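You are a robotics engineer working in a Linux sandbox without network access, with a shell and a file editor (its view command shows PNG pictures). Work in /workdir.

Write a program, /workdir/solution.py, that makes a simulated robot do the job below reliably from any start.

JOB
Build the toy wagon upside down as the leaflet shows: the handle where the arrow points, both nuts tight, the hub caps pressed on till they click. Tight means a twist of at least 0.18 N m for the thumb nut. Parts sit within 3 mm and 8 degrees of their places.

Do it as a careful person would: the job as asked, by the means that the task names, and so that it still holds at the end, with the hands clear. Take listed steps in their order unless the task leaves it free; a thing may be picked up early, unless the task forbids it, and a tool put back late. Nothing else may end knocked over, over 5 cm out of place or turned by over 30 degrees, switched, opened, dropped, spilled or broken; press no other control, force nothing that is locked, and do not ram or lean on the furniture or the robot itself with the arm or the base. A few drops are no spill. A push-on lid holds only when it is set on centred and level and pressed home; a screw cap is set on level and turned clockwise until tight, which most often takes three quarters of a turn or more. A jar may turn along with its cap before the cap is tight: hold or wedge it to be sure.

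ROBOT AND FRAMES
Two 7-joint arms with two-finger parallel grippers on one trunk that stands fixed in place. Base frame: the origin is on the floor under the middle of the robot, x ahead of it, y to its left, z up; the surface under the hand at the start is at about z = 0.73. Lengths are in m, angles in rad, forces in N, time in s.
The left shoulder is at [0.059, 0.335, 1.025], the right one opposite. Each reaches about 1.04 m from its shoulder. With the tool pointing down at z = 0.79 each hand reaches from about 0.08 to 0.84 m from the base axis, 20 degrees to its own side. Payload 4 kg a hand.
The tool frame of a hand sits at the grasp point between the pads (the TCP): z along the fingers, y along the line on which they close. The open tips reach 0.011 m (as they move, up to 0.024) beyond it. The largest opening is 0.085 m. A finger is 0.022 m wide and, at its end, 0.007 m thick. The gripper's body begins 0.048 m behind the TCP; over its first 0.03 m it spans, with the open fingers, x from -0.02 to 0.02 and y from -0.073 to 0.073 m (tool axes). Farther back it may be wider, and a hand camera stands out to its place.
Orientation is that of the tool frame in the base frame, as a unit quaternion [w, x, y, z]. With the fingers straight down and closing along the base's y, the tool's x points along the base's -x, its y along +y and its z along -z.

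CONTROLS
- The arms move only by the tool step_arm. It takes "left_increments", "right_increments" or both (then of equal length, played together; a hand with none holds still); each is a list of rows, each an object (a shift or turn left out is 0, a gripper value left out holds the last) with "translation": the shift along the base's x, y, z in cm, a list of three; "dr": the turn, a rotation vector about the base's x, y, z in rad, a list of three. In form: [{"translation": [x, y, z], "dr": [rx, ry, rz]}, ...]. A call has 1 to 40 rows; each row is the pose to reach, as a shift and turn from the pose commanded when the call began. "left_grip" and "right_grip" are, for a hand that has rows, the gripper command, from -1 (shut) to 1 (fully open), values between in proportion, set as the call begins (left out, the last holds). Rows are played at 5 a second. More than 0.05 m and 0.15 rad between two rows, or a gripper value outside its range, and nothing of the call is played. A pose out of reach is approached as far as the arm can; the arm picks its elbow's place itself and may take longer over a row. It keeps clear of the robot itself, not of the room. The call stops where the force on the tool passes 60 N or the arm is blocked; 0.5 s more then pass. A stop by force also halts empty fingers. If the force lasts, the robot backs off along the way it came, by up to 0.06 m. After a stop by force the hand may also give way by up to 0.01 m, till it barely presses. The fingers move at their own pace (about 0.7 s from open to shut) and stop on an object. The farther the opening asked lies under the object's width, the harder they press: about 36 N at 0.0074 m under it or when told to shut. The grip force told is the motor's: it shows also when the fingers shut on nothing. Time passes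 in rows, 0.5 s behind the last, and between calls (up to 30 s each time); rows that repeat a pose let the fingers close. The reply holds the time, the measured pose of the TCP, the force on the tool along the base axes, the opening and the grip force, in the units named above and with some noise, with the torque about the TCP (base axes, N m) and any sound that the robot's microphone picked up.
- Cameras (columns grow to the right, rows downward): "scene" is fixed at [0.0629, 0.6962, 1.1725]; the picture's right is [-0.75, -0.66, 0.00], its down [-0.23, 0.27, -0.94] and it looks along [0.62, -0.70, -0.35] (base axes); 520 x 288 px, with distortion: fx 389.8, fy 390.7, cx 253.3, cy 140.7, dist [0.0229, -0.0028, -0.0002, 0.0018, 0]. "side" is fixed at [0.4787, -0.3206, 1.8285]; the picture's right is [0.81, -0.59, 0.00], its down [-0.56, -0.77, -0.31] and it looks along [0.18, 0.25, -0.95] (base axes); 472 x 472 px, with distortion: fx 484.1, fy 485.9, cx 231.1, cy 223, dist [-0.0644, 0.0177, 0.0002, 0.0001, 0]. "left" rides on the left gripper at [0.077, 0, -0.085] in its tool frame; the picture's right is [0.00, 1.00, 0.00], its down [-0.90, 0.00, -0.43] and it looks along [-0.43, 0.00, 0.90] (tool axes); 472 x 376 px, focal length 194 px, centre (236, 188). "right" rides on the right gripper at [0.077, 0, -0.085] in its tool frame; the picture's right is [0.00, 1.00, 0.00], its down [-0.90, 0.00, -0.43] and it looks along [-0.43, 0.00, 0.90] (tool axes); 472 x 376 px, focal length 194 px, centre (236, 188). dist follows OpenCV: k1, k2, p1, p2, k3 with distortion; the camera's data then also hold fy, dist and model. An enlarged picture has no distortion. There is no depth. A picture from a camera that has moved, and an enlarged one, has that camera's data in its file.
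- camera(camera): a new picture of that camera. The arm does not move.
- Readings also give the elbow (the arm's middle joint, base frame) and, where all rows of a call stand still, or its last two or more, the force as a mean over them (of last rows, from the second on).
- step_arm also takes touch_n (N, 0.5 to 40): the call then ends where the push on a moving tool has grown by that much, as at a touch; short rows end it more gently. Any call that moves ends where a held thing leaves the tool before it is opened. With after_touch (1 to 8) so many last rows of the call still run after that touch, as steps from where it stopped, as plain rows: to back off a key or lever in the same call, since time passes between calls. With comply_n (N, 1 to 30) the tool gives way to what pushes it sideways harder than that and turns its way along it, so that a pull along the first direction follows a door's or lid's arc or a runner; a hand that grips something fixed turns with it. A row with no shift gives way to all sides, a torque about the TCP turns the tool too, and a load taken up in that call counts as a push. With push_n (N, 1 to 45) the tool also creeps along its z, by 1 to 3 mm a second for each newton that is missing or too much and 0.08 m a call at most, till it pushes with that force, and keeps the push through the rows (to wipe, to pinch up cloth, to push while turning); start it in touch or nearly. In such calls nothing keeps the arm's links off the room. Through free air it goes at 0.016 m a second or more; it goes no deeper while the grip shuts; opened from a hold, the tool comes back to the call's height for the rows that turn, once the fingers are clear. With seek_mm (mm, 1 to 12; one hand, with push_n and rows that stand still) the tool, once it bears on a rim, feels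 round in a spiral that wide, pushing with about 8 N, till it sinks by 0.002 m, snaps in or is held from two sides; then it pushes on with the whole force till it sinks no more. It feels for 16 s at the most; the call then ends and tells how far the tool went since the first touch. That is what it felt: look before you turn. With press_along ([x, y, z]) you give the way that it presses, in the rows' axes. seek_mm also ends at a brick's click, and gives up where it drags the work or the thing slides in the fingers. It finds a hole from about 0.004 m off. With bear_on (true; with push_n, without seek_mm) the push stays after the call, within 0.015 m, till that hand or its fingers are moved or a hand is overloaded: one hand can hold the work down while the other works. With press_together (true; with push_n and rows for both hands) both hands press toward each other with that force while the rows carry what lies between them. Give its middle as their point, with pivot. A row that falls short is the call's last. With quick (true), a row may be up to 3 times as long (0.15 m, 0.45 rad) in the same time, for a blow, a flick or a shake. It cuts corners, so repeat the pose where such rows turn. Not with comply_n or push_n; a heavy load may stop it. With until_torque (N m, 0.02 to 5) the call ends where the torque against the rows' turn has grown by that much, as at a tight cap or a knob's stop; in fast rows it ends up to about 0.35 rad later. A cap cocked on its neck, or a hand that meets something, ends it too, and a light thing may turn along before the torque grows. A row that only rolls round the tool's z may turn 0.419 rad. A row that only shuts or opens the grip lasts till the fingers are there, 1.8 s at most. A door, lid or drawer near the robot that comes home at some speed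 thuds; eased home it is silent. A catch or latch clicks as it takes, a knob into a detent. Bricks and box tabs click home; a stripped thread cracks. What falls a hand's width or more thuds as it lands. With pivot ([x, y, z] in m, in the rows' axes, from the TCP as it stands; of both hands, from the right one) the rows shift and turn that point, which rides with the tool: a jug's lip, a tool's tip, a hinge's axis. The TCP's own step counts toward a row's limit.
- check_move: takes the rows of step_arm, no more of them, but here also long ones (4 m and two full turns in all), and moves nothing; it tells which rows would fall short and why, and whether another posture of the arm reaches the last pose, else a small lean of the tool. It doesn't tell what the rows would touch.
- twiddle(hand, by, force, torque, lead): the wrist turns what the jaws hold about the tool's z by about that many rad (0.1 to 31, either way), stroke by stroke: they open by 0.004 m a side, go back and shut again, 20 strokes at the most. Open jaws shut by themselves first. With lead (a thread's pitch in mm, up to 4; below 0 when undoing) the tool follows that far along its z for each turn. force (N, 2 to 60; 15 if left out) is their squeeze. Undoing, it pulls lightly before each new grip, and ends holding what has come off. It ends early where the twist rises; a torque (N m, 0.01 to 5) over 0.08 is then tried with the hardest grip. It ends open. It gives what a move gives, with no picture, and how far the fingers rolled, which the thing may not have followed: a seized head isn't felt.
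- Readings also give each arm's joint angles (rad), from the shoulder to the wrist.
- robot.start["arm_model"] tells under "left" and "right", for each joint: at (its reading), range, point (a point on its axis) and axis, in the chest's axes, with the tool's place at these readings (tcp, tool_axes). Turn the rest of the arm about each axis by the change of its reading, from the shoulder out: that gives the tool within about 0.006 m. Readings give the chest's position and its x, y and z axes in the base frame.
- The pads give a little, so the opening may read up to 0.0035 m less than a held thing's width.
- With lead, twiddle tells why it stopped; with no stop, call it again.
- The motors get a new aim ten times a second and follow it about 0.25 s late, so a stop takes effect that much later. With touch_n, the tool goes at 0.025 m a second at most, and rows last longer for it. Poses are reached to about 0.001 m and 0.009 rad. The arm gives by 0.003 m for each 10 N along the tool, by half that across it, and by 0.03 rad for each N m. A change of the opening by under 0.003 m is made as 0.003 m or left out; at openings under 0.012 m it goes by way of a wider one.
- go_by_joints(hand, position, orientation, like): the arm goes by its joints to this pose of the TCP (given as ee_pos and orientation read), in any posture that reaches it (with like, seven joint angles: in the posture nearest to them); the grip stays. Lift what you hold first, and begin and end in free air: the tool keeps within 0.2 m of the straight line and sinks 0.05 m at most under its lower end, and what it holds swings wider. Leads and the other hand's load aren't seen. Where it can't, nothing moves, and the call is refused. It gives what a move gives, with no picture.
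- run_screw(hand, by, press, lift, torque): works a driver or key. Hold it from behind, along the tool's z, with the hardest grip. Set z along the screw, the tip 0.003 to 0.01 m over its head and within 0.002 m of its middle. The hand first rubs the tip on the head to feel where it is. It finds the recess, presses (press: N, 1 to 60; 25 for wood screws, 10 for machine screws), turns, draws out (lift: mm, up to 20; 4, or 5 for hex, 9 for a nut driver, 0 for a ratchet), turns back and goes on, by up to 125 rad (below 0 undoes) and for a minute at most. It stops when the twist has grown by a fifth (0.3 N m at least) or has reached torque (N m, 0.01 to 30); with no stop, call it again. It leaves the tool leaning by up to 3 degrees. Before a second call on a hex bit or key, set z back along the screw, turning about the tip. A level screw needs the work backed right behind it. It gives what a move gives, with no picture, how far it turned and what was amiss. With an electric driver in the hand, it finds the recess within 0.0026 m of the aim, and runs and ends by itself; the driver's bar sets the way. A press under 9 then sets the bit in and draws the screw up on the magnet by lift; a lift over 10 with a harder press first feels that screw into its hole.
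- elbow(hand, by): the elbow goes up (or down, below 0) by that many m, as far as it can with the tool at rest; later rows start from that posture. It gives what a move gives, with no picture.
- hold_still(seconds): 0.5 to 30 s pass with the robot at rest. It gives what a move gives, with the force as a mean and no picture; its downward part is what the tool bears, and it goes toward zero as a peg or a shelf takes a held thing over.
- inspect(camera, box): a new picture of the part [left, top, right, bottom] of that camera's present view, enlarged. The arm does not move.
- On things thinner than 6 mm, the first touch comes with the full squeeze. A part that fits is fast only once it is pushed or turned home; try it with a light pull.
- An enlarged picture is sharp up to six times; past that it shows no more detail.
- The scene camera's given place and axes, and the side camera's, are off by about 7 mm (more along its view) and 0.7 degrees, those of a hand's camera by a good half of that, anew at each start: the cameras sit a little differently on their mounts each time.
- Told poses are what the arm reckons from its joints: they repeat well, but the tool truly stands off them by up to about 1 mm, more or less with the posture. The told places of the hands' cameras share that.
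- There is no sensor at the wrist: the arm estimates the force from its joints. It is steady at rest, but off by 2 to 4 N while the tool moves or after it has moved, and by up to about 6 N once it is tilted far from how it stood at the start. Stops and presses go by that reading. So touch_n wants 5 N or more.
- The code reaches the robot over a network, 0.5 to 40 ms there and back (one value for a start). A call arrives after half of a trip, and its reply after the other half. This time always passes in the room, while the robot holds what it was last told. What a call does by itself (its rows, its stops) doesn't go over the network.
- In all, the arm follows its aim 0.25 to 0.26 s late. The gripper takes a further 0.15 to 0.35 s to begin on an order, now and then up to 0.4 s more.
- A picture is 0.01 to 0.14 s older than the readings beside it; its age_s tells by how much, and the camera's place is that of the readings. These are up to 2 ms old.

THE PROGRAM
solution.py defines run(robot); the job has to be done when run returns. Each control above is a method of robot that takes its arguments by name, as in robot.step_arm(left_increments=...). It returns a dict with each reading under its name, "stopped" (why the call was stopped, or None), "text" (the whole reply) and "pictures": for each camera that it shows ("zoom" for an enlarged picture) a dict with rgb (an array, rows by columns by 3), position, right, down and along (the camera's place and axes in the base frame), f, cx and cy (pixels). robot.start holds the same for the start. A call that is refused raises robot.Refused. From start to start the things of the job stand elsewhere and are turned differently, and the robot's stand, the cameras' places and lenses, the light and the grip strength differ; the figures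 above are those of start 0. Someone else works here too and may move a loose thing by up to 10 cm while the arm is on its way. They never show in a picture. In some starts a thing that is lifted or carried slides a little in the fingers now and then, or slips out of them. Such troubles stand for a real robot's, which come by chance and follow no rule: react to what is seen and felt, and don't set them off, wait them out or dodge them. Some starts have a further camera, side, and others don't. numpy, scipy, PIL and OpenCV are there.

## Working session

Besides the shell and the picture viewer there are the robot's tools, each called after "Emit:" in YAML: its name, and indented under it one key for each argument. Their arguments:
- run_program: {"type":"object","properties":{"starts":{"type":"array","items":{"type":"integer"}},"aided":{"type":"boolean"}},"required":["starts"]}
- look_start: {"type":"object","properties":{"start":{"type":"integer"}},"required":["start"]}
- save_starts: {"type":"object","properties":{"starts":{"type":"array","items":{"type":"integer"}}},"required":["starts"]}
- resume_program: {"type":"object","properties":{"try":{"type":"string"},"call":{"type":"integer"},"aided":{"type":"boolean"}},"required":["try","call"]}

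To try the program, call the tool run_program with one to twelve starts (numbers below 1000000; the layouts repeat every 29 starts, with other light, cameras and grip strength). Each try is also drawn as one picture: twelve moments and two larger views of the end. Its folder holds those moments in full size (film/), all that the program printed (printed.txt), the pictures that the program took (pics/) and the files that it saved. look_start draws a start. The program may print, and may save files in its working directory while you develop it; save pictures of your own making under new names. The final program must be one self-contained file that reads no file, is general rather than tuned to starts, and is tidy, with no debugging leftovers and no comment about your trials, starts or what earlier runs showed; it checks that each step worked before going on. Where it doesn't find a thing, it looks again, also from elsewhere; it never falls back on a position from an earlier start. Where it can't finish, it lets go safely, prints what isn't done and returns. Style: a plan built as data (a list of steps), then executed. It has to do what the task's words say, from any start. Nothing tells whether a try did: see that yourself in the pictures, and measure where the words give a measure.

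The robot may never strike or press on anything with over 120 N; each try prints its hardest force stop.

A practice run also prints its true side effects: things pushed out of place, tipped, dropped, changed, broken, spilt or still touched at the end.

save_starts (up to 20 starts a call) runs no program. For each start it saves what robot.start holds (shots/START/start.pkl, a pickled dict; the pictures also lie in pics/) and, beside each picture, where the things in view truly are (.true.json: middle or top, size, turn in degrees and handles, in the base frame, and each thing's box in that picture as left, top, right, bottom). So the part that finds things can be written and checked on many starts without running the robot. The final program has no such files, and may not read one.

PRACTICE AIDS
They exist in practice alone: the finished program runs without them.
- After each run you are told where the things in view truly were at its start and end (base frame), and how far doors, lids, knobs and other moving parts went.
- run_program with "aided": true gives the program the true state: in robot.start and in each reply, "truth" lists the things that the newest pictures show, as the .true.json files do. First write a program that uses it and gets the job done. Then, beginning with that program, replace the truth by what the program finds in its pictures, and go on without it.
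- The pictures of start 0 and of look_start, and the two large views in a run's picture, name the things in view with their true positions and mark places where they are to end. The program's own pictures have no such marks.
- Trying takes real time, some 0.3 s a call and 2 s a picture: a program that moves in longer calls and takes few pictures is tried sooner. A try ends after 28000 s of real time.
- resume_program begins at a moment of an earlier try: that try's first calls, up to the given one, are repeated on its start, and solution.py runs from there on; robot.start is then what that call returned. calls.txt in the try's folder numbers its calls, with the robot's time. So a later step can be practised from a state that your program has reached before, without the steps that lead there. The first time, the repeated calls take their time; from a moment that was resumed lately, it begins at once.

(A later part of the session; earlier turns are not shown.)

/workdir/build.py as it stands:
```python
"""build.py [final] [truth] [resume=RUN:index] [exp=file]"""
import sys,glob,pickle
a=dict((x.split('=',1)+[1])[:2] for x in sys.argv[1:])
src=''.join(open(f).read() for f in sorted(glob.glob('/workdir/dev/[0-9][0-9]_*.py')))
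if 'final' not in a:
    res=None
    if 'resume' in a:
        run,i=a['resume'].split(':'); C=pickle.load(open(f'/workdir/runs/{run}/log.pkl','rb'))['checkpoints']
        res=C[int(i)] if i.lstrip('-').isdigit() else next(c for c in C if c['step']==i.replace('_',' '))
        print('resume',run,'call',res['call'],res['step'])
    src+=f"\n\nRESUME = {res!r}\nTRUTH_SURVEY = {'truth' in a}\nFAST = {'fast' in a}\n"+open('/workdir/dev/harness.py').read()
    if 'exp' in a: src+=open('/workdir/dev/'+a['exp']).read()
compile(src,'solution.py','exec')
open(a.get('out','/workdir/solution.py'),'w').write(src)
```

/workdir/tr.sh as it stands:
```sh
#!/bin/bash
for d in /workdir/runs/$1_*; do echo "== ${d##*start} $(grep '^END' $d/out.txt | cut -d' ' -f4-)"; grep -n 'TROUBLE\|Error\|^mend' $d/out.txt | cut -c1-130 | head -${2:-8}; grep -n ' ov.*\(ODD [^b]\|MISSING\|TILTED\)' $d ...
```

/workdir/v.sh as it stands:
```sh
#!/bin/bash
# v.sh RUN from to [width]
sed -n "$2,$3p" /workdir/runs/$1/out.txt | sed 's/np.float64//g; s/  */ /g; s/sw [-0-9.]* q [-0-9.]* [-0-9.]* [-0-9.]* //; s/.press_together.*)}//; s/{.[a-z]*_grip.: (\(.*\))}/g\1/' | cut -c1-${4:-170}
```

```bash
cd /workdir && python build.py
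```

```text
(no output)
```

Emit:
run_program:
  starts: [117,118,119,120,121,122,123,124,125,126,127,128]
  aided: true

```text
start 117: the program ran to its end; ended at 1450 s after 668 calls; force stops 0; side effects: none; picture: runs/029_start117/film.png
truly, at the start (base frame, m): wagon bed middle [0.685, 0.045, 0.778], turned -86.0 degrees; axle beam middle [0.548, 0.21, 0.747], turned -91.0 degrees; wagon wheel middle [0.713, 0.33, 0.764], turned 173.0 degrees; wagon wheel middle [0.704, 0.265, 0.764], turned 173.0 degrees; thick washer middle [0.808, -0.214, 0.74], turned -82.0 degrees; axle beam middle [0.597, -0.187, 0.747], turned -85.0 degrees; wagon wheel middle [0.741, -0.141, 0.764], turned -3.0 degrees; wagon wheel middle [0.738, -0.207, 0.764], turned -3.0 degrees; thick washer middle [0.815, -0.264, 0.74], turned -82.0 degrees; wagon handle middle [0.817, 0.253, 0.736], turned 7.0 degrees; hub cap middle [0.628, 0.15, 0.739], turned -115.0 degrees; hub cap middle [0.718, 0.191, 0.739], turned -110.0 degrees; thumb nut middle [0.612, -0.369, 0.737], turned -84.0 degrees; hub cap middle [0.553, -0.07, 0.739], turned -56.0 degrees; hub cap middle [0.647, -0.23, 0.739], turned -56.0 degrees; thumb nut middle [0.704, -0.306, 0.737], turned -55.0 degrees
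truly, at the end (base frame, m): wagon bed middle [0.605, -0.014, 0.778], turned -86.0 degrees; axle beam middle [0.535, -0.019, 0.787], turned -86.0 degrees; wagon wheel middle [0.67, 0.063, 0.787], turned -176.0 degrees; wagon wheel middle [0.53, 0.054, 0.787], turned -176.0 degrees; thick washer middle [0.674, -0.009, 0.814], turned -74.0 degrees; axle beam middle [0.675, -0.01, 0.787], turned -86.0 degrees; wagon wheel middle [0.68, -0.082, 0.787], turned 5.0 degrees; wagon wheel middle [0.54, -0.092, 0.787], turned -176.0 degrees; thick washer middle [0.535, -0.019, 0.802], turned 47.0 degrees; wagon handle middle [0.746, -0.01, 0.806], turned -90.0 degrees; hub cap middle [0.529, 0.074, 0.788], turned 4.0 degrees; hub cap middle [0.668, 0.083, 0.788], turned 4.0 degrees; thumb nut middle [0.675, -0.009, 0.823], turned -64.0 degrees; hub cap middle [0.542, -0.112, 0.788], turned -176.0 degrees; hub cap middle [0.681, -0.102, 0.788], turned -176.0 degrees; thumb nut middle [0.535, -0.019, 0.811], turned 19.0 degrees
The wagon is built.

start 118: the program ran to its end; ended at 1389 s after 645 calls; force stops 0; side effects: none; picture: runs/029_start118/film.png
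truly, at the start (base frame, m): wagon bed middle [0.677, 0.001, 0.778], turned -83.0 degrees; axle beam middle [0.586, 0.297, 0.747], turned -97.0 degrees; wagon wheel middle [0.713, 0.29, 0.764], turned -178.0 degrees; wagon wheel middle [0.716, 0.224, 0.764], turned -178.0 degrees; thick washer middle [0.836, -0.135, 0.74], turned -88.0 degrees; axle beam middle [0.551, -0.224, 0.747], turned -90.0 degrees; wagon wheel middle [0.741, -0.207, 0.764], turned 4.0 degrees; wagon wheel middle [0.746, -0.273, 0.764], turned 4.0 degrees; thick washer middle [0.838, -0.185, 0.74], turned -88.0 degrees; wagon handle middle [0.8, 0.207, 0.736], turned 3.0 degrees; hub cap middle [0.556, 0.149, 0.739], turned -127.0 degrees; hub cap middle [0.53, 0.282, 0.739], turned -115.0 degrees; thumb nut middle [0.632, -0.328, 0.737], turned -97.0 degrees; hub cap middle [0.731, -0.127, 0.739], turned -91.0 degrees; hub cap middle [0.663, -0.192, 0.739], turned -53.0 degrees; thumb nut middle [0.819, -0.315, 0.737], turned -57.0 degrees
truly, at the end (base frame, m): wagon bed middle [0.603, -0.008, 0.778], turned -87.0 degrees; axle beam middle [0.673, -0.004, 0.787], turned -87.0 degrees; wagon wheel middle [0.668, 0.069, 0.787], turned 3.0 degrees; wagon wheel middle [0.529, 0.061, 0.787], turned -177.0 degrees; thick washer middle [0.672, -0.004, 0.814], turned -64.0 degrees; axle beam middle [0.533, -0.012, 0.787], turned -87.0 degrees; wagon wheel middle [0.537, -0.084, 0.787], turned -177.0 degrees; wagon wheel middle [0.677, -0.077, 0.787], turned -177.0 degrees; thick washer middle [0.533, -0.011, 0.802], turned -61.0 degrees; wagon handle middle [0.744, 0.0, 0.806], turned -87.0 degrees; hub cap middle [0.528, 0.081, 0.788], turned 3.0 degrees; hub cap middle [0.667, 0.088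, 0.788], turned 3.0 degrees; thumb nut middle [0.533, -0.011, 0.811], turned -25.0 degrees; hub cap middle [0.678, -0.097, 0.788], turned -4.0 degrees; hub cap middle [0.538, -0.104, 0.788], turned -177.0 degrees; thumb nut middle [0.673, -0.004, 0.823], turned -11.0 degrees
The wagon is built.

start 119: the program ran to its end; ended at 1394 s after 642 calls; force stops 0; side effects: none; picture: runs/029_start119/film.png
truly, at the start (base frame, m): wagon bed middle [0.675, -0.025, 0.778], turned -78.0 degrees; axle beam middle [0.522, 0.243, 0.747], turned -98.0 degrees; wagon wheel middle [0.706, 0.256, 0.764], turned -161.0 degrees; wagon wheel middle [0.727, 0.193, 0.764], turned -161.0 degrees; thick washer middle [0.846, -0.208, 0.74], turned -101.0 degrees; axle beam middle [0.546, -0.293, 0.747], turned -86.0 degrees; wagon wheel middle [0.74, -0.181, 0.764], turned -3.0 degrees; wagon wheel middle [0.737, -0.247, 0.764], turned -3.0 degrees; thick washer middle [0.836, -0.257, 0.74], turned -101.0 degrees; wagon handle middle [0.824, 0.281, 0.736], turned -3.0 degrees; hub cap middle [0.594, 0.089, 0.739], turned -52.0 degrees; hub cap middle [0.573, 0.232, 0.739], turned -64.0 degrees; thumb nut middle [0.596, -0.382, 0.737], turned -113.0 degrees; hub cap middle [0.623, -0.206, 0.739], turned -72.0 degrees; hub cap middle [0.564, -0.16, 0.739], turned -120.0 degrees; thumb nut middle [0.808, -0.327, 0.737], turned -72.0 degrees
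truly, at the end (base frame, m): wagon bed middle [0.603, -0.01, 0.778], turned -88.0 degrees; axle beam middle [0.533, -0.013, 0.787], turned -88.0 degrees; wagon wheel middle [0.67, 0.066, 0.787], turned 2.0 degrees; wagon wheel middle [0.53, 0.06, 0.787], turned -178.0 degrees; thick washer middle [0.532, -0.012, 0.802], turned -62.0 degrees; axle beam middle [0.673, -0.007, 0.787], turned -88.0 degrees; wagon wheel middle [0.535, -0.086, 0.787], turned -178.0 degrees; wagon wheel middle [0.676, -0.08, 0.787], turned -178.0 degrees; thick washer middle [0.672, -0.007, 0.814], turned -59.0 degrees; wagon handle middle [0.744, -0.01, 0.806], turned -92.0 degrees; hub cap middle [0.529, 0.08, 0.788], turned -178.0 degrees; hub cap middle [0.67, 0.086, 0.788], turned -178.0 degrees; thumb nut middle [0.533, -0.013, 0.811], turned -37.0 degrees; hub cap middle [0.676, -0.1, 0.788], turned -178.0 degrees; hub cap middle [0.536, -0.106, 0.788], turned 2.0 degrees; thumb nut middle [0.673, -0.007, 0.823], turned -46.0 degrees
The wagon is built.

start 120: the program ran to its end; ended at 1398 s after 632 calls; force stops 0; side effects: none; picture: runs/029_start120/film.png
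truly, at the start (base frame, m): wagon bed middle [0.68, -0.023, 0.778], turned -128.0 degrees; axle beam middle [0.526, 0.283, 0.747], turned -89.0 degrees; wagon wheel middle [0.744, 0.224, 0.764], turned 166.0 degrees; wagon wheel middle [0.728, 0.16, 0.764], turned 166.0 degrees; thick washer middle [0.84, -0.247, 0.74], turned -85.0 degrees; axle beam middle [0.516, -0.26, 0.747], turned -84.0 degrees; wagon wheel middle [0.706, -0.21, 0.764], turned 8.0 degrees; wagon wheel middle [0.715, -0.275, 0.764], turned 8.0 degrees; thick washer middle [0.844, -0.297, 0.74], turned -85.0 degrees; wagon handle middle [0.829, 0.196, 0.736], turned 1.0 degrees; hub cap middle [0.652, 0.209, 0.739], turned -95.0 degrees; hub cap middle [0.638, 0.31, 0.739], turned -94.0 degrees; thumb nut middle [0.655, -0.397, 0.737], turned -105.0 degrees; hub cap middle [0.624, -0.178, 0.739], turned -56.0 degrees; hub cap middle [0.645, -0.292, 0.739], turned -109.0 degrees; thumb nut middle [0.781, -0.325, 0.737], turned -74.0 degrees
truly, at the end (base frame, m): wagon bed middle [0.602, -0.007, 0.778], turned -95.0 degrees; axle beam middle [0.672, -0.014, 0.787], turned -95.0 degrees; wagon wheel middle [0.678, 0.059, 0.787], turned -5.0 degrees; wagon wheel middle [0.54, 0.072, 0.787], turned 174.0 degrees; thick washer middle [0.532, -0.001, 0.802], turned 79.0 degrees; axle beam middle [0.533, -0.001, 0.787], turned -96.0 degrees; wagon wheel middle [0.526, -0.073, 0.787], turned 174.0 degrees; wagon wheel middle [0.666, -0.087, 0.787], turned -5.0 degrees; thick washer middle [0.672, -0.013, 0.814], turned -61.0 degrees; wagon handle middle [0.743, -0.018, 0.806], turned -94.0 degrees; hub cap middle [0.542, 0.092, 0.788], turned -6.0 degrees; hub cap middle [0.68, 0.079, 0.788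], turned -5.0 degrees; thumb nut middle [0.533, -0.001, 0.811], turned -36.0 degrees; hub cap middle [0.524, -0.093, 0.788], turned 174.0 degrees; hub cap middle [0.664, -0.107, 0.788], turned -5.0 degrees; thumb nut middle [0.672, -0.014, 0.823], turned -11.0 degrees
The wagon is built.

start 121: the program ran to its end; ended at 1358 s after 607 calls; force stops 0; side effects: none; picture: runs/029_start121/film.png
truly, at the start (base frame, m): wagon bed middle [0.671, 0.016, 0.778], turned -124.0 degrees; axle beam middle [0.542, 0.237, 0.747], turned -100.0 degrees; wagon wheel middle [0.739, 0.251, 0.764], turned 164.0 degrees; wagon wheel middle [0.72, 0.188, 0.764], turned 164.0 degrees; thick washer middle [0.932, -0.169, 0.74], turned -105.0 degrees; axle beam middle [0.573, -0.307, 0.747], turned -108.0 degrees; wagon wheel middle [0.736, -0.19, 0.764], turned 1.0 degrees; wagon wheel middle [0.737, -0.256, 0.764], turned 1.0 degrees; thick washer middle [0.919, -0.217, 0.74], turned -105.0 degrees; wagon handle middle [0.897, 0.232, 0.736], turned -3.0 degrees; hub cap middle [0.654, 0.186, 0.739], turned -89.0 degrees; hub cap middle [0.598, 0.225, 0.739], turned -122.0 degrees; thumb nut middle [0.643, -0.359, 0.737], turned -76.0 degrees; hub cap middle [0.741, -0.128, 0.739], turned -89.0 degrees; hub cap middle [0.59, -0.162, 0.739], turned -89.0 degrees; thumb nut middle [0.791, -0.339, 0.737], turned -120.0 degrees
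truly, at the end (base frame, m): wagon bed middle [0.601, -0.011, 0.778], turned -96.0 degrees; axle beam middle [0.531, -0.003, 0.787], turned -96.0 degrees; wagon wheel middle [0.678, 0.055, 0.787], turned -6.0 degrees; wagon wheel middle [0.539, 0.07, 0.787], turned 174.0 degrees; thick washer middle [0.532, -0.004, 0.802], turned -31.0 degrees; axle beam middle [0.671, -0.018, 0.787], turned -96.0 degrees; wagon wheel middle [0.524, -0.076, 0.787], turned 174.0 degrees; wagon wheel middle [0.663, -0.091, 0.787], turned -6.0 degrees; thick washer middle [0.67, -0.018, 0.814], turned -72.0 degrees; wagon handle middle [0.74, -0.031, 0.806], turned -100.0 degrees; hub cap middle [0.541, 0.089, 0.788], turned 174.0 degrees; hub cap middle [0.68, 0.075, 0.788], turned -6.0 degrees; thumb nut middle [0.531, -0.003, 0.811], turned -10.0 degrees; hub cap middle [0.661, -0.11, 0.788], turned 175.0 degrees; hub cap middle [0.521, -0.096, 0.788], turned -6.0 degrees; thumb nut middle [0.67, -0.018, 0.823], turned -97.0 degrees
The wagon is built.

start 122: the program ran to its end; ended at 1500 s after 684 calls; force stops 0; side effects: none; picture: runs/029_start122/film.png
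truly, at the start (base frame, m): wagon bed middle [0.647, -0.034, 0.778], turned -87.0 degrees; axle beam middle [0.53, 0.186, 0.747], turned -76.0 degrees; wagon wheel middle [0.707, 0.235, 0.764], turned 176.0 degrees; wagon wheel middle [0.703, 0.169, 0.764], turned 176.0 degrees; thick washer middle [0.822, -0.168, 0.74], turned -97.0 degrees; axle beam middle [0.553, -0.265, 0.747], turned -103.0 degrees; wagon wheel middle [0.724, -0.218, 0.764], turned 18.0 degrees; wagon wheel middle [0.745, -0.281, 0.764], turned 18.0 degrees; thick washer middle [0.816, -0.218, 0.74], turned -97.0 degrees; wagon handle middle [0.799, 0.161, 0.736], turned 4.0 degrees; hub cap middle [0.604, 0.089, 0.739], turned -85.0 degrees; hub cap middle [0.756, 0.306, 0.739], turned -78.0 degrees; thumb nut middle [0.608, -0.367, 0.737], turned -104.0 degrees; hub cap middle [0.682, -0.15, 0.739], turned -104.0 degrees; hub cap middle [0.523, -0.148, 0.739], turned -60.0 degrees; thumb nut middle [0.675, -0.401, 0.737], turned -58.0 degrees
truly, at the end (base frame, m): wagon bed middle [0.605, -0.012, 0.778], turned -90.0 degrees; axle beam middle [0.674, -0.012, 0.787], turned -90.0 degrees; wagon wheel middle [0.674, 0.061, 0.787], turned 0.0 degrees; wagon wheel middle [0.534, 0.061, 0.787], turned -180.0 degrees; thick washer middle [0.535, -0.012, 0.802], turned -73.0 degrees; axle beam middle [0.535, -0.012, 0.787], turned -90.0 degrees; wagon wheel middle [0.535, -0.085, 0.787], turned -180.0 degrees; wagon wheel middle [0.675, -0.085, 0.787], turned 0.0 degrees; thick washer middle [0.674, -0.012, 0.814], turned -58.0 degrees; wagon handle middle [0.746, -0.014, 0.806], turned -92.0 degrees; hub cap middle [0.674, 0.081, 0.788], turned -180.0 degrees; hub cap middle [0.534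, 0.081, 0.788], turned 0.0 degrees; thumb nut middle [0.535, -0.013, 0.811], turned -31.0 degrees; hub cap middle [0.535, -0.105, 0.788], turned 0.0 degrees; hub cap middle [0.675, -0.105, 0.788], turned 0.0 degrees; thumb nut middle [0.675, -0.012, 0.823], turned -43.0 degrees
The wagon is built.

start 123: the program ran to its end; ended at 1361 s after 617 calls; force stops 0; side effects: none; picture: runs/029_start123/film.png
truly, at the start (base frame, m): wagon bed middle [0.644, 0.032, 0.778], turned -115.0 degrees; axle beam middle [0.567, 0.225, 0.747], turned -114.0 degrees; wagon wheel middle [0.723, 0.249, 0.764], turned -167.0 degrees; wagon wheel middle [0.738, 0.185, 0.764], turned -167.0 degrees; thick washer middle [0.805, -0.158, 0.74], turned -81.0 degrees; axle beam middle [0.587, -0.175, 0.747], turned -89.0 degrees; wagon wheel middle [0.728, -0.129, 0.764], turned -16.0 degrees; wagon wheel middle [0.71, -0.193, 0.764], turned -16.0 degrees; thick washer middle [0.813, -0.208, 0.74], turned -81.0 degrees; wagon handle middle [0.848, 0.102, 0.736], turned 3.0 degrees; hub cap middle [0.634, 0.222, 0.739], turned -80.0 degrees; hub cap middle [0.634, 0.267, 0.739], turned -114.0 degrees; thumb nut middle [0.602, -0.324, 0.737], turned -92.0 degrees; hub cap middle [0.648, -0.12, 0.739], turned -83.0 degrees; hub cap middle [0.655, -0.283, 0.739], turned -93.0 degrees; thumb nut middle [0.706, -0.266, 0.737], turned -94.0 degrees
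truly, at the end (base frame, m): wagon bed middle [0.604, -0.02, 0.778], turned -95.0 degrees; axle beam middle [0.534, -0.014, 0.787], turned -95.0 degrees; wagon wheel middle [0.68, 0.047, 0.787], turned -5.0 degrees; wagon wheel middle [0.541, 0.059, 0.787], turned 175.0 degrees; thick washer middle [0.673, -0.026, 0.814], turned -79.0 degrees; axle beam middle [0.674, -0.026, 0.787], turned -95.0 degrees; wagon wheel middle [0.667, -0.099, 0.787], turned -4.0 degrees; wagon wheel middle [0.528, -0.086, 0.787], turned 175.0 degrees; thick washer middle [0.535, -0.014, 0.802], turned -50.0 degrees; wagon handle middle [0.744, -0.037, 0.806], turned -99.0 degrees; hub cap middle [0.543, 0.079, 0.788], turned 175.0 degrees; hub cap middle [0.681, 0.066, 0.788], turned -5.0 degrees; thumb nut middle [0.674, -0.027, 0.823], turned -82.0 degrees; hub cap middle [0.526, -0.106, 0.788], turned -5.0 degrees; hub cap middle [0.666, -0.119, 0.788], turned -5.0 degrees; thumb nut middle [0.534, -0.013, 0.811], turned -21.0 degrees
The wagon is built.

start 124: the program ran to its end; ended at 1598 s after 831 calls; force stops 0; side effects: tw hub3 on the floor; picture: runs/029_start124/film.png
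truly, at the start (base frame, m): wagon bed middle [0.645, -0.02, 0.778], turned -96.0 degrees; axle beam middle [0.584, 0.152, 0.747], turned -112.0 degrees; wagon wheel middle [0.731, 0.24, 0.764], turned -177.0 degrees; wagon wheel middle [0.735, 0.174, 0.764], turned -177.0 degrees; thick washer middle [0.865, -0.196, 0.74], turned -71.0 degrees; axle beam middle [0.561, -0.243, 0.747], turned -93.0 degrees; wagon wheel middle [0.742, -0.227, 0.764], turned -31.0 degrees; wagon wheel middle [0.708, -0.284, 0.764], turned -31.0 degrees; thick washer middle [0.881, -0.243, 0.74], turned -71.0 degrees; wagon handle middle [0.861, 0.111, 0.736], turned 13.0 degrees; hub cap middle [0.763, 0.101, 0.739], turned -114.0 degrees; hub cap middle [0.576, 0.297, 0.739], turned -115.0 degrees; thumb nut middle [0.613, -0.367, 0.737], turned -121.0 degrees; hub cap middle [0.713, -0.159, 0.739], turned -95.0 degrees; hub cap middle [0.629, -0.24, 0.739], turned -58.0 degrees; thumb nut middle [0.709, -0.39, 0.737], turned -82.0 degrees
truly, at the end (base frame, m): 
Trouble with the front right cap: no cap is in sight.
Not done: front right cap.

start 125: the program ran to its end; ended at 1365 s after 614 calls; force stops 0; side effects: none; picture: runs/029_start125/film.png
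truly, at the start (base frame, m): wagon bed middle [0.643, 0.004, 0.778], turned -91.0 degrees; axle beam middle [0.595, 0.241, 0.747], turned -82.0 degrees; wagon wheel middle [0.713, 0.274, 0.764], turned -174.0 degrees; wagon wheel middle [0.72, 0.208, 0.764], turned -174.0 degrees; thick washer middle [0.827, -0.076, 0.74], turned -124.0 degrees; axle beam middle [0.535, -0.249, 0.747], turned -97.0 degrees; wagon wheel middle [0.733, -0.195, 0.764], turned 3.0 degrees; wagon wheel middle [0.736, -0.261, 0.764], turned 3.0 degrees; thick washer middle [0.799, -0.117, 0.74], turned -124.0 degrees; wagon handle middle [0.832, 0.272, 0.736], turned 20.0 degrees; hub cap middle [0.71, 0.105, 0.739], turned -121.0 degrees; hub cap middle [0.656, 0.138, 0.739], turned -108.0 degrees; thumb nut middle [0.594, -0.254, 0.737], turned -58.0 degrees; hub cap middle [0.597, -0.154, 0.739], turned -68.0 degrees; hub cap middle [0.609, -0.308, 0.739], turned -84.0 degrees; thumb nut middle [0.608, -0.396, 0.737], turned -115.0 degrees
truly, at the end (base frame, m): wagon bed middle [0.604, -0.02, 0.778], turned -90.0 degrees; axle beam middle [0.674, -0.021, 0.787], turned -90.0 degrees; wagon wheel middle [0.674, 0.052, 0.787], turned 0.0 degrees; wagon wheel middle [0.534, 0.053, 0.787], turned 180.0 degrees; thick washer middle [0.673, -0.02, 0.814], turned -128.0 degrees; axle beam middle [0.534, -0.02, 0.787], turned -90.0 degrees; wagon wheel middle [0.534, -0.093, 0.787], turned 0.0 degrees; wagon wheel middle [0.674, -0.094, 0.787], turned 0.0 degrees; thick washer middle [0.534, -0.02, 0.802], turned -102.0 degrees; wagon handle middle [0.745, -0.026, 0.806], turned -94.0 degrees; hub cap middle [0.674, 0.072, 0.788], turned 0.0 degrees; hub cap middle [0.534, 0.073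, 0.788], turned 0.0 degrees; thumb nut middle [0.534, -0.02, 0.811], turned 6.0 degrees; hub cap middle [0.534, -0.113, 0.788], turned 180.0 degrees; hub cap middle [0.674, -0.114, 0.788], turned -180.0 degrees; thumb nut middle [0.674, -0.02, 0.823], turned -103.0 degrees
The wagon is built.

start 126: the program ran to its end; ended at 1407 s after 634 calls; force stops 0; side effects: none; picture: runs/029_start126/film.png
truly, at the start (base frame, m): wagon bed middle [0.656, -0.041, 0.778], turned -107.0 degrees; axle beam middle [0.595, 0.302, 0.747], turned -83.0 degrees; wagon wheel middle [0.74, 0.319, 0.764], turned 173.0 degrees; wagon wheel middle [0.732, 0.253, 0.764], turned 173.0 degrees; thick washer middle [0.841, -0.182, 0.74], turned -62.0 degrees; axle beam middle [0.587, -0.254, 0.747], turned -85.0 degrees; wagon wheel middle [0.708, -0.203, 0.764], turned 4.0 degrees; wagon wheel middle [0.712, -0.269, 0.764], turned 4.0 degrees; thick washer middle [0.864, -0.226, 0.74], turned -62.0 degrees; wagon handle middle [0.869, 0.158, 0.736], turned 33.0 degrees; hub cap middle [0.635, 0.148, 0.739], turned -60.0 degrees; hub cap middle [0.644, 0.257, 0.739], turned -95.0 degrees; thumb nut middle [0.652, -0.37, 0.737], turned -98.0 degrees; hub cap middle [0.53, -0.167, 0.739], turned -66.0 degrees; hub cap middle [0.649, -0.253, 0.739], turned -70.0 degrees; thumb nut middle [0.792, -0.342, 0.737], turned -119.0 degrees
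truly, at the end (base frame, m): wagon bed middle [0.605, -0.02, 0.778], turned -94.0 degrees; axle beam middle [0.675, -0.026, 0.787], turned -94.0 degrees; wagon wheel middle [0.681, 0.047, 0.787], turned -4.0 degrees; wagon wheel middle [0.54, 0.058, 0.787], turned 176.0 degrees; thick washer middle [0.536, -0.015, 0.802], turned 71.0 degrees; axle beam middle [0.535, -0.015, 0.787], turned -94.0 degrees; wagon wheel middle [0.53, -0.089, 0.787], turned -4.0 degrees; wagon wheel middle [0.669, -0.098, 0.787], turned -4.0 degrees; thick washer middle [0.674, -0.025, 0.814], turned 57.0 degrees; wagon handle middle [0.745, -0.036, 0.806], turned -99.0 degrees; hub cap middle [0.542, 0.078, 0.788], turned 176.0 degrees; hub cap middle [0.682, 0.067, 0.788], turned -5.0 degrees; thumb nut middle [0.535, -0.015, 0.811], turned -33.0 degrees; hub cap middle [0.529, -0.108, 0.788], turned 176.0 degrees; hub cap middle [0.668, -0.118, 0.788], turned 176.0 degrees; thumb nut middle [0.675, -0.026, 0.823], turned -94.0 degrees
The wagon is built.

start 127: the program ran to its end; ended at 1457 s after 665 calls; force stops 0; side effects: none; picture: runs/029_start127/film.png
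truly, at the start (base frame, m): wagon bed middle [0.682, -0.03, 0.778], turned -90.0 degrees; axle beam middle [0.541, 0.161, 0.747], turned -105.0 degrees; wagon wheel middle [0.703, 0.21, 0.764], turned -176.0 degrees; wagon wheel middle [0.707, 0.144, 0.764], turned -176.0 degrees; thick washer middle [0.857, -0.074, 0.74], turned -82.0 degrees; axle beam middle [0.524, -0.247, 0.747], turned -100.0 degrees; wagon wheel middle [0.747, -0.185, 0.764], turned 0.0 degrees; wagon wheel middle [0.747, -0.251, 0.764], turned 0.0 degrees; thick washer middle [0.864, -0.124, 0.74], turned -82.0 degrees; wagon handle middle [0.821, 0.269, 0.736], turned -7.0 degrees; hub cap middle [0.604, 0.149, 0.739], turned -108.0 degrees; hub cap middle [0.673, 0.297, 0.739], turned -83.0 degrees; thumb nut middle [0.583, -0.306, 0.737], turned -110.0 degrees; hub cap middle [0.666, -0.217, 0.739], turned -119.0 degrees; hub cap middle [0.667, -0.175, 0.739], turned -90.0 degrees; thumb nut middle [0.833, -0.369, 0.737], turned -98.0 degrees
truly, at the end (base frame, m): wagon bed middle [0.604, -0.023, 0.778], turned -93.0 degrees; axle beam middle [0.534, -0.019, 0.787], turned -93.0 degrees; wagon wheel middle [0.677, 0.047, 0.787], turned 178.0 degrees; wagon wheel middle [0.538, 0.053, 0.787], turned 177.0 degrees; thick washer middle [0.535, -0.019, 0.802], turned 49.0 degrees; axle beam middle [0.674, -0.026, 0.787], turned -92.0 degrees; wagon wheel middle [0.671, -0.099, 0.787], turned -2.0 degrees; wagon wheel middle [0.53, -0.092, 0.787], turned 177.0 degrees; thick washer middle [0.674, -0.025, 0.814], turned -61.0 degrees; wagon handle middle [0.745, -0.034, 0.806], turned -96.0 degrees; hub cap middle [0.539, 0.073, 0.788], turned -3.0 degrees; hub cap middle [0.677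, 0.067, 0.788], turned -3.0 degrees; thumb nut middle [0.534, -0.019, 0.811], turned -53.0 degrees; hub cap middle [0.671, -0.119, 0.788], turned -2.0 degrees; hub cap middle [0.529, -0.112, 0.788], turned -7.0 degrees; thumb nut middle [0.674, -0.026, 0.823], turned -50.0 degrees
The wagon is built.

start 128: the program ran to its end; ended at 305 s after 212 calls; force stops 0; side effects: none; picture: runs/029_start128/film.png
truly, at the start (base frame, m): wagon bed middle [0.669, 0.021, 0.778], turned -117.0 degrees; axle beam middle [0.602, 0.283, 0.747], turned -86.0 degrees; wagon wheel middle [0.72, 0.325, 0.764], turned 176.0 degrees; wagon wheel middle [0.716, 0.259, 0.764], turned 176.0 degrees; thick washer middle [0.867, -0.177, 0.74], turned -107.0 degrees; axle beam middle [0.548, -0.273, 0.747], turned -98.0 degrees; wagon wheel middle [0.737, -0.225, 0.764], turned 8.0 degrees; wagon wheel middle [0.747, -0.29, 0.764], turned 8.0 degrees; thick washer middle [0.852, -0.225, 0.74], turned -107.0 degrees; wagon handle middle [0.847, 0.252, 0.736], turned 28.0 degrees; hub cap middle [0.697, 0.179, 0.739], turned -124.0 degrees; hub cap middle [0.539, 0.201, 0.739], turned -113.0 degrees; thumb nut middle [0.627, -0.361, 0.737], turned -104.0 degrees; hub cap middle [0.581, -0.158, 0.739], turned -125.0 degrees; hub cap middle [0.52, -0.172, 0.739], turned -106.0 degrees; thumb nut middle [0.682, -0.382, 0.737], turned -57.0 degrees
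truly, at the end (base frame, m): wagon bed middle [0.598, -0.02, 0.778], turned -94.0 degrees; axle beam middle [0.529, -0.015, 0.787], turned -94.0 degrees; wagon wheel middle [0.72, 0.325, 0.764], turned 176.0 degrees; wagon wheel middle [0.716, 0.259, 0.764], turned 176.0 degrees; thick washer middle [0.867, -0.177, 0.74], turned -107.0 degrees; axle beam middle [0.549, -0.108, 0.742], turned 179.0 degrees; wagon wheel middle [0.737, -0.225, 0.764], turned 8.0 degrees; wagon wheel middle [0.747, -0.29, 0.764], turned 8.0 degrees; thick washer middle [0.852, -0.225, 0.74], turned -107.0 degrees; wagon handle middle [0.847, 0.252, 0.736], turned 28.0 degrees; hub cap middle [0.697, 0.179, 0.739], turned -124.0 degrees; hub cap middle [0.539, 0.201, 0.739], turned -113.0 degrees; thumb nut middle [0.627, -0.361, 0.737], turned -104.0 degrees; hub cap middle [0.581, -0.158, 0.739], turned -125.0 degrees; hub cap middle [0.52, -0.172, 0.739], turned -106.0 degrees; thumb nut middle [0.682, -0.382, 0.737], turned -57.0 degrees
Trouble with the front beam: no hand can take the beam the right way.
Not done: front beam, front handle, rear washer, front washer, rear nut, front nut, rear left wheel, rear right wheel, front left wheel, front right wheel, rear left cap, rear right cap, front left cap, front right cap.
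```

```bash
cd /workdir; ./tr.sh 029 5 2
```

```text
== 117 calls 668 cpu 181 real 3761
210:TROUBLE pick the fingers did not close on the handle
46: ov6 x1 ids 24 ODD wheel [707.5 263.9 760.7] err 4 tilt 90/90
68: ov8 x1 ids 4 ODD wheel [707.5 263.9 760.7] err 4 tilt 90/90
== 118 calls 645 cpu 163 real 3574
== 119 calls 642 cpu 168 real 3415
== 120 calls 632 cpu 155 real 3538
== 121 calls 607 cpu 153 real 3330
47: ov6 x1 ids 23 ODD washer [ 922.3 -218.4 739.9] err 4 tilt 0/0 ODD washer [ 935.7 -169.8 739.9] err 4 tilt 0/0
61: ov8 x1 ids 2 ODD washer [ 922.3 -218.4 739.9] err 4 tilt 0/0 ODD washer [ 935.7 -169.8 739.9] err 4 tilt 0/0
== 122 calls 684 cpu 178 real 3918
517:TROUBLE line_up the cap slipped out of the fingers
99: ov10 x1 ids 4 TILTED cap [614.4 221.5 741. ] 90
113: ov12 x1 ids 2 TILTED cap [614.4 221.5 741. ] 90
== 123 calls 617 cpu 168 real 3576
== 124 calls 831 cpu 231 real 3653
234:TROUBLE line_up the washer slipped out of the fingers
521:TROUBLE line_up the cap slipped out of the fingers
651:TROUBLE fit_part no cap is in sight
670:TROUBLE fit_part no cap is in sight
689:TROUBLE fit_part no cap is in sight
540: ov42 x4 ids 5 MISSING {'cap': 1}
593: ov50 x4 ids 5 MISSING {'cap': 1}
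== 125 calls 614 cpu 156 real 3494
== 126 calls 634 cpu 152 real 3740
== 127 calls 665 cpu 170 real 3739
114:TROUBLE line_up the beam slipped out of the fingers
197:TROUBLE line_up the handle slipped out of the fingers
119: ov12 x1 ids 3 TILTED beam [613.4 -65.3 781.9] 90
== 128 calls 212 cpu 107 real 674
69:TROUBLE line_up the beam slipped out of the fingers
149:TROUBLE fit_part no hand can take the beam the right way
156:TROUBLE fit_part no hand can take the beam the right way
163:TROUBLE fit_part no hand can take the beam the right way
170:TROUBLE fit_part no hand can take the beam the right way
74: ov8 x1 ids 3 TILTED beam [ 548.8 -106.4 742.1] 90
88: ov10 x1 ids 2 TILTED beam [ 548.8 -106.4 742.1] 90
```

```bash
cd /workdir && ./v.sh 029_start128 58 156 170
```

```text
pick right beam [ 548.2 -273.9 730.1] [1.44, 0.45, 0.0] -> [528. -15.3 770. ] [1.48, 0.45, -0.0] score 0.67 [#79 cpu 43 real 288]
 #80 126s grasp 6 r [ 515.1 -300.3 1040.2] F [ 0.3 -0.7 0.2] w 36.7/0 g-0.15 
 #81 130s travel 15 r [ 547.9 -275.1 808.7] F [ 0.4 0. -0.8] w 36.7/0 
 fit13 pick beam_edges sup 0.97 n 90 at [ 548.1 -273.5 730.2] d [-0.2 0.4 0.2] dr [-0. -0. -0.]
 #83 133s grasp 13 r [ 548.3 -275.2 767.4] F [ 0.4 -0.9 -0.4] w 36.7/0 
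 #84 134s grasp 2 r [ 547.2 -275. 764. ] F [ 1. -1. -0.3] w 36.7/0 
 #85 136s grasp 6 r [ 547.2 -275. 763.9] F [ 1.3 -1.2 0.3] w 24.0/39 g-1.0 
 #86 138s pick 4 r [ 547.6 -275.2 785. ] F [ 0.9 -0.4 0.5] w 23.2/38 
line_up [#86 cpu 43 real 309]
 #87 139s travel 5 r [ 547.2 -274.6 854.2] F [ 1.6 -0.6 -2.2] w 23.2/39 
 #88 141s travel 8 r [528.5 -17.2 860.8] F [ 1.6 -2.1 -1. ] w 0.0/31 row 8 (right hand): the held thing left the tool; the commanded pose is now the measured one 
TROUBLE line_up the beam slipped out of the fingers
recover [#88 cpu 43 real 315]
 #89 142s recover 3 r [528. -17.6 906.4] F [ 1.7 -1.4 -1.8] w 0.0/31 
 #90 146s travel 15 r [ 515.4 -300.2 1039.6] F [-1.3 -1.6 -2. ] w 0.0/32 
survey [#90 cpu 43 real 321]
 ov8 x1 ids 3 bed [589.9 10. ] -19.2 bias [0. 0.5 0.1] TILTED beam [ 548.8 -106.4 742.1] 90
slide_bed [#95 cpu 48 real 338]
 #96 154s slide_bed 6 l [ 514.5 299.7 1039.8] F [-0.6 -1.8 0.5] w 30.0/0 g-0.29 
 #97 157s travel 12 l [523.6 32.4 864.1] F [-0.7 0.1 1.2] w 30.0/0 
 fit14 slide_bed bed_edges sup 1.00 n 112 at [589.8 10.3 730. ] d [-0.1 0.3 -0. ] dr [-0. 0.1 0. ]
 #99 158s slide_bed 2 l [524. 33.7 865.6] F [-1. -0.3 0.3] w 30.0/0 
 #100 160s slide_bed 7 l [524.1 32.9 804.4] F [ 0.1 -0.3 0.2] w 30.0/0 
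 #101 162s slide_bed 6 l [523.1 33.6 804.3] F [-0.7 -0.5 0. ] w 5.5/37 g-1.0 
 #102 164s slide_bed 6 l [528.8 -15.3 803.9] F [-0.9 0.8 1.5] w 5.5/38 
 #103 166s let_go 6 l [528.8 -15.3 804. ] F [-0.7 0.2 0.9] w 20.0/0 g-0.54 
 #104 168s let_go 4 l [528.2 -14.6 839.8] F [ 0.1 -0.4 0.5] w 20.0/0 
 #105 169s travel 2 l [528.3 -15.2 849.1] F [-1.5 -0.1 0. ] w 20.0/0 
 #106 172s travel 12 l [ 515. 300.2 1040.8] F [-0.7 -0.6 1.4] w 20.0/0 
survey [#106 cpu 49 real 369]
 ov10 x1 ids 2 bed [597.6 -27. ] -9.3 bias [0.1 0.5 0.1] TILTED beam [ 548.8 -106.4 742.1] 90
slide_bed [#110 cpu 54 real 387]
 #111 179s slide_bed 6 r [ 515.4 -299.8 1039.3] F [ 0.2 -1.8 -2.2] w 30.0/0 g-0.29 
 #112 182s travel 10 r [665.9 -38.6 867.2] F [ 1.2 -2.3 -0.4] w 30.0/0 
 #113 183s travel 3 r [634.9 -99.1 866.9] F [-1. -0.4 -1.7] w 30.0/0 
 fit15 slide_bed bed_edges sup 1.00 n 112 at [597.8 -27. 730. ] d [ 0.2 -0. -0. ] dr [-0. 0.1 0. ]
 #115 184s slide_bed 3 r [665.8 -38.5 866.8] F [-0.1 -0.7 -0.7] w 30.0/0 
 #116 186s slide_bed 6 r [666.2 -38.9 806.5] F [ 0.5 -1.5 0.2] w 30.0/0 
 #117 188s slide_bed 6 r [666.4 -39.1 807.6] F [ 0.1 -1.4 0.2] w 5.5/38 g-1.0 
 #118 190s slide_bed 4 r [665.7 -15.2 806. ] F [ 1.5 -0.4 -0.8] w 5.5/37 
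 #119 192s let_go 6 r [666.2 -15.6 806.3] F [ 1.2 -1.2 -0.4] w 20.0/0 g-0.54 
 #120 193s let_go 4 r [666.7 -15.8 841.4] F [ 1.3 0.5 -1.1] w 20.0/0 
 #121 194s travel 3 r [666.8 -15.8 861.9] F [-0.1 -0.2 -1. ] w 20.0/0 
 #122 197s travel 11 r [ 514.6 -300.1 1039.3] F [ 1.3 -1.4 -1. ] w 20.0/0 
survey [#122 cpu 54 real 414]
 ov12 x1 ids 2 bed [597.1 -8.4] -6.2 bias [0.1 0.7 0.1] TILTED beam [ 548.8 -106.4 742.1] 90
slide_bed [#126 cpu 58 real 424]
 #127 204s slide_bed 6 r [ 514.7 -299.8 1039.1] F [ 1.4 -1.5 -1. ] w 30.0/0 g-0.29 
 #128 207s travel 12 r [527.9 -1.3 864.9] F [ 3.2 -1.3 0.1] w 30.0/0 
 fit16 slide_bed bed_edges sup 1.00 n 112 at [597.2 -8. 729.9] d [ 0. 0.4 -0.1] dr [ 0. 0. -0.]
 #130 208s slide_bed 2 r [527.7 0.5 864.7] F [ 1.6 -1. -0.2] w 30.0/0 
 #131 210s slide_bed 7 r [527.1 -0.5 804.3] F [-0.8 -0.8 -0.6] w 30.0/0 
 #132 212s slide_bed 6 r [527.2 -0.5 804.3] F [-1. -0.5 -0.9] w 5.5/37 g-1.0 
 #133 214s slide_bed 3 r [528.2 -16. 804.4] F [ 0.3 -1. -2. ] w 5.5/37 
 #134 216s let_go 6 r [528.2 -15.9 804.5] F [ 0.7 -0.7 -2. ] w 20.0/0 g-0.54 
 #135 217s let_go 4 r [528.4 -15.2 839.8] F [ 1.6 -0.4 -1.4] w 20.0/0 
 #136 218s travel 2 r [527.7 -15.7 850.3] F [ 0.7 -1.4 -1.5] w 20.0/0 
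 #137 221s travel 12 r [ 515.6 -300.6 1040. ] F [ 1.1 -1.4 -1.6] w 20.0/0 
survey [#137 cpu 59 real 448]
 ov14 x1 ids 2 bed [598.2 -20.4] -4.1 bias [-0.1 0.6 0.1] TILTED beam [ 548.8 -106.4 742.1] 90
review [#141 cpu 63 real 465]
 exam0 rear beam on=False sup 0.00 n 131 off [0. 0. 0.] [0. 0. 0.]
fit_part rear beam [#143 cpu 63 real 469]
pick left beam [602.6 283. 730. ] [-1.51, 0.74, -0.0] -> [528.3 -15.4 770. ] [-1.64, 0.74, -0.0] score 0.34 [#143 cpu 64 real 469]
 #144 228s grasp 6 l [ 515.1 299.9 1040.3] F [-1. -1.3 0.8] w 36.0/0 g-0.15 
 #145 232s travel 15 l [601.8 291.1 806.9] F [-0.9 -0.1 2.1] w 36.0/0 
 #146 233s travel 2 l [602.7 321.4 807.4] F [ 0.3 -0.3 2.2] w 36.0/0 
 fit17 pick beam_edges sup 1.00 n 90 at [602.6 283.1 730.2] d [-0. 0.1 0.2] dr [ 0. 0. -0.1]
 #148 234s travel 2 l [602. 290.2 807. ] F [ 0.9 -1.6 4.9] w 36.0/0 
 #149 237s grasp 13 l [601.7 291.9 766.6] F [-0.8 -0.8 4.3] w 36.0/0 
 #150 238s grasp 3 l [602.5 291.1 761.9] F [0.1 0.4 3.1] w 36.0/0 
 #151 241s grasp 6 l [602.7 291.2 762. ] F [0.7 0.8 3.3] w 24.0/39 g-1.0 
 #152 242s pick 4 l [602. 290.8 782.7] F [-0.1 -1.2 0.9] w 24.0/38 
line_up [#152 cpu 64 real 488]
 #153 244s travel 5 l [601.8 291.5 852.5] F [-0.5 -0.9 1.3] w 24.0/39 
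 #154 247s travel 9 l [528.9 -7.9 858.8] F [ 0.6 -0.6 2.5] w 24.0/38 
 #155 248s travel 3 l [499.2 23. 858.3] F [ 0.6 -0.9 2.8] w 24.0/39 
 fit18 line_up bed_edges sup 1.00 n 112 at [598.3 -20.4 730. ] d [ 0.2 -0.1 0. ] dr [-0. -0. -0.1]
 #157 249s travel 3 l [529.2 -7.6 858.9] F [-1. 0.2 2.3] w 24.0/39 
 fit19 check_load beam_edges sup 0.96 n 56 at [528.9 -15.5 827. ] d [ 0.1 0.2 -0.1] dr [ 0. 0. -0.1]
 fit20 check_load beam_edges sup 0.96 n 56 at [528.9 -14.9 828.2] d [0.1 0.8 1.2] dr [ 1.1 -0. -0.1]
 #159 251s line_up 3 l [528.6 -7.6 852.5] F [-1.1 1. 3. ] w 24.0/39 
 #160 254s push_on 15 l [529.3 -7.4 801.9] F [-1. 0. 4.1] w 24.0/38 
 #161 256s let_go 6 l [529.3 -7.4 801.9] F [-1. -0.1 4.4] w 38.5/0 g-0.11 
 #162 258s let_go 4 l [529.6 -6.9 836.8] F [-0.2 -0.2 1.5] w 38.5/0 
survey [#162 cpu 65 real 515]
 #163 262s travel 17 l [ 514.2 300.1 1040.7] F [-0.1 -2.5 -0.5] w 38.5/0 
 ov16 x1 ids 3 bed [598.4 -20.5] -4.1 bias [0.1 0.5 0.1] TILTED beam [ 548.8 -106.4 742.1] 90
review [#168 cpu 71 real 538]
 exam1 rear beam on=True sup 0.92 n 131 off [-0.5 -0.1 0.1] [-0.2 0.1 -0.1]
fit_part front beam [#170 cpu 72 real 543]
TROUBLE fit_part no hand can take the beam the right way
recover [#170 cpu 72 real 544]
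survey [#170 cpu 72 real 544]
 ov18 x1 ids 2 bed [598.4 -20.5] -4.1 bias [0.1 0.5 0.1] TILTED beam [ 548.8 -106.4 742.1] 90
review [#174 cpu 76 real 553]
 exam2 front beam on=False sup 0.00 n 128 off [0. 0. 0.] [0. 0. 0.]
fit_part front beam [#176 cpu 76 real 556]
TROUBLE fit_part no hand can take the beam the right way
```

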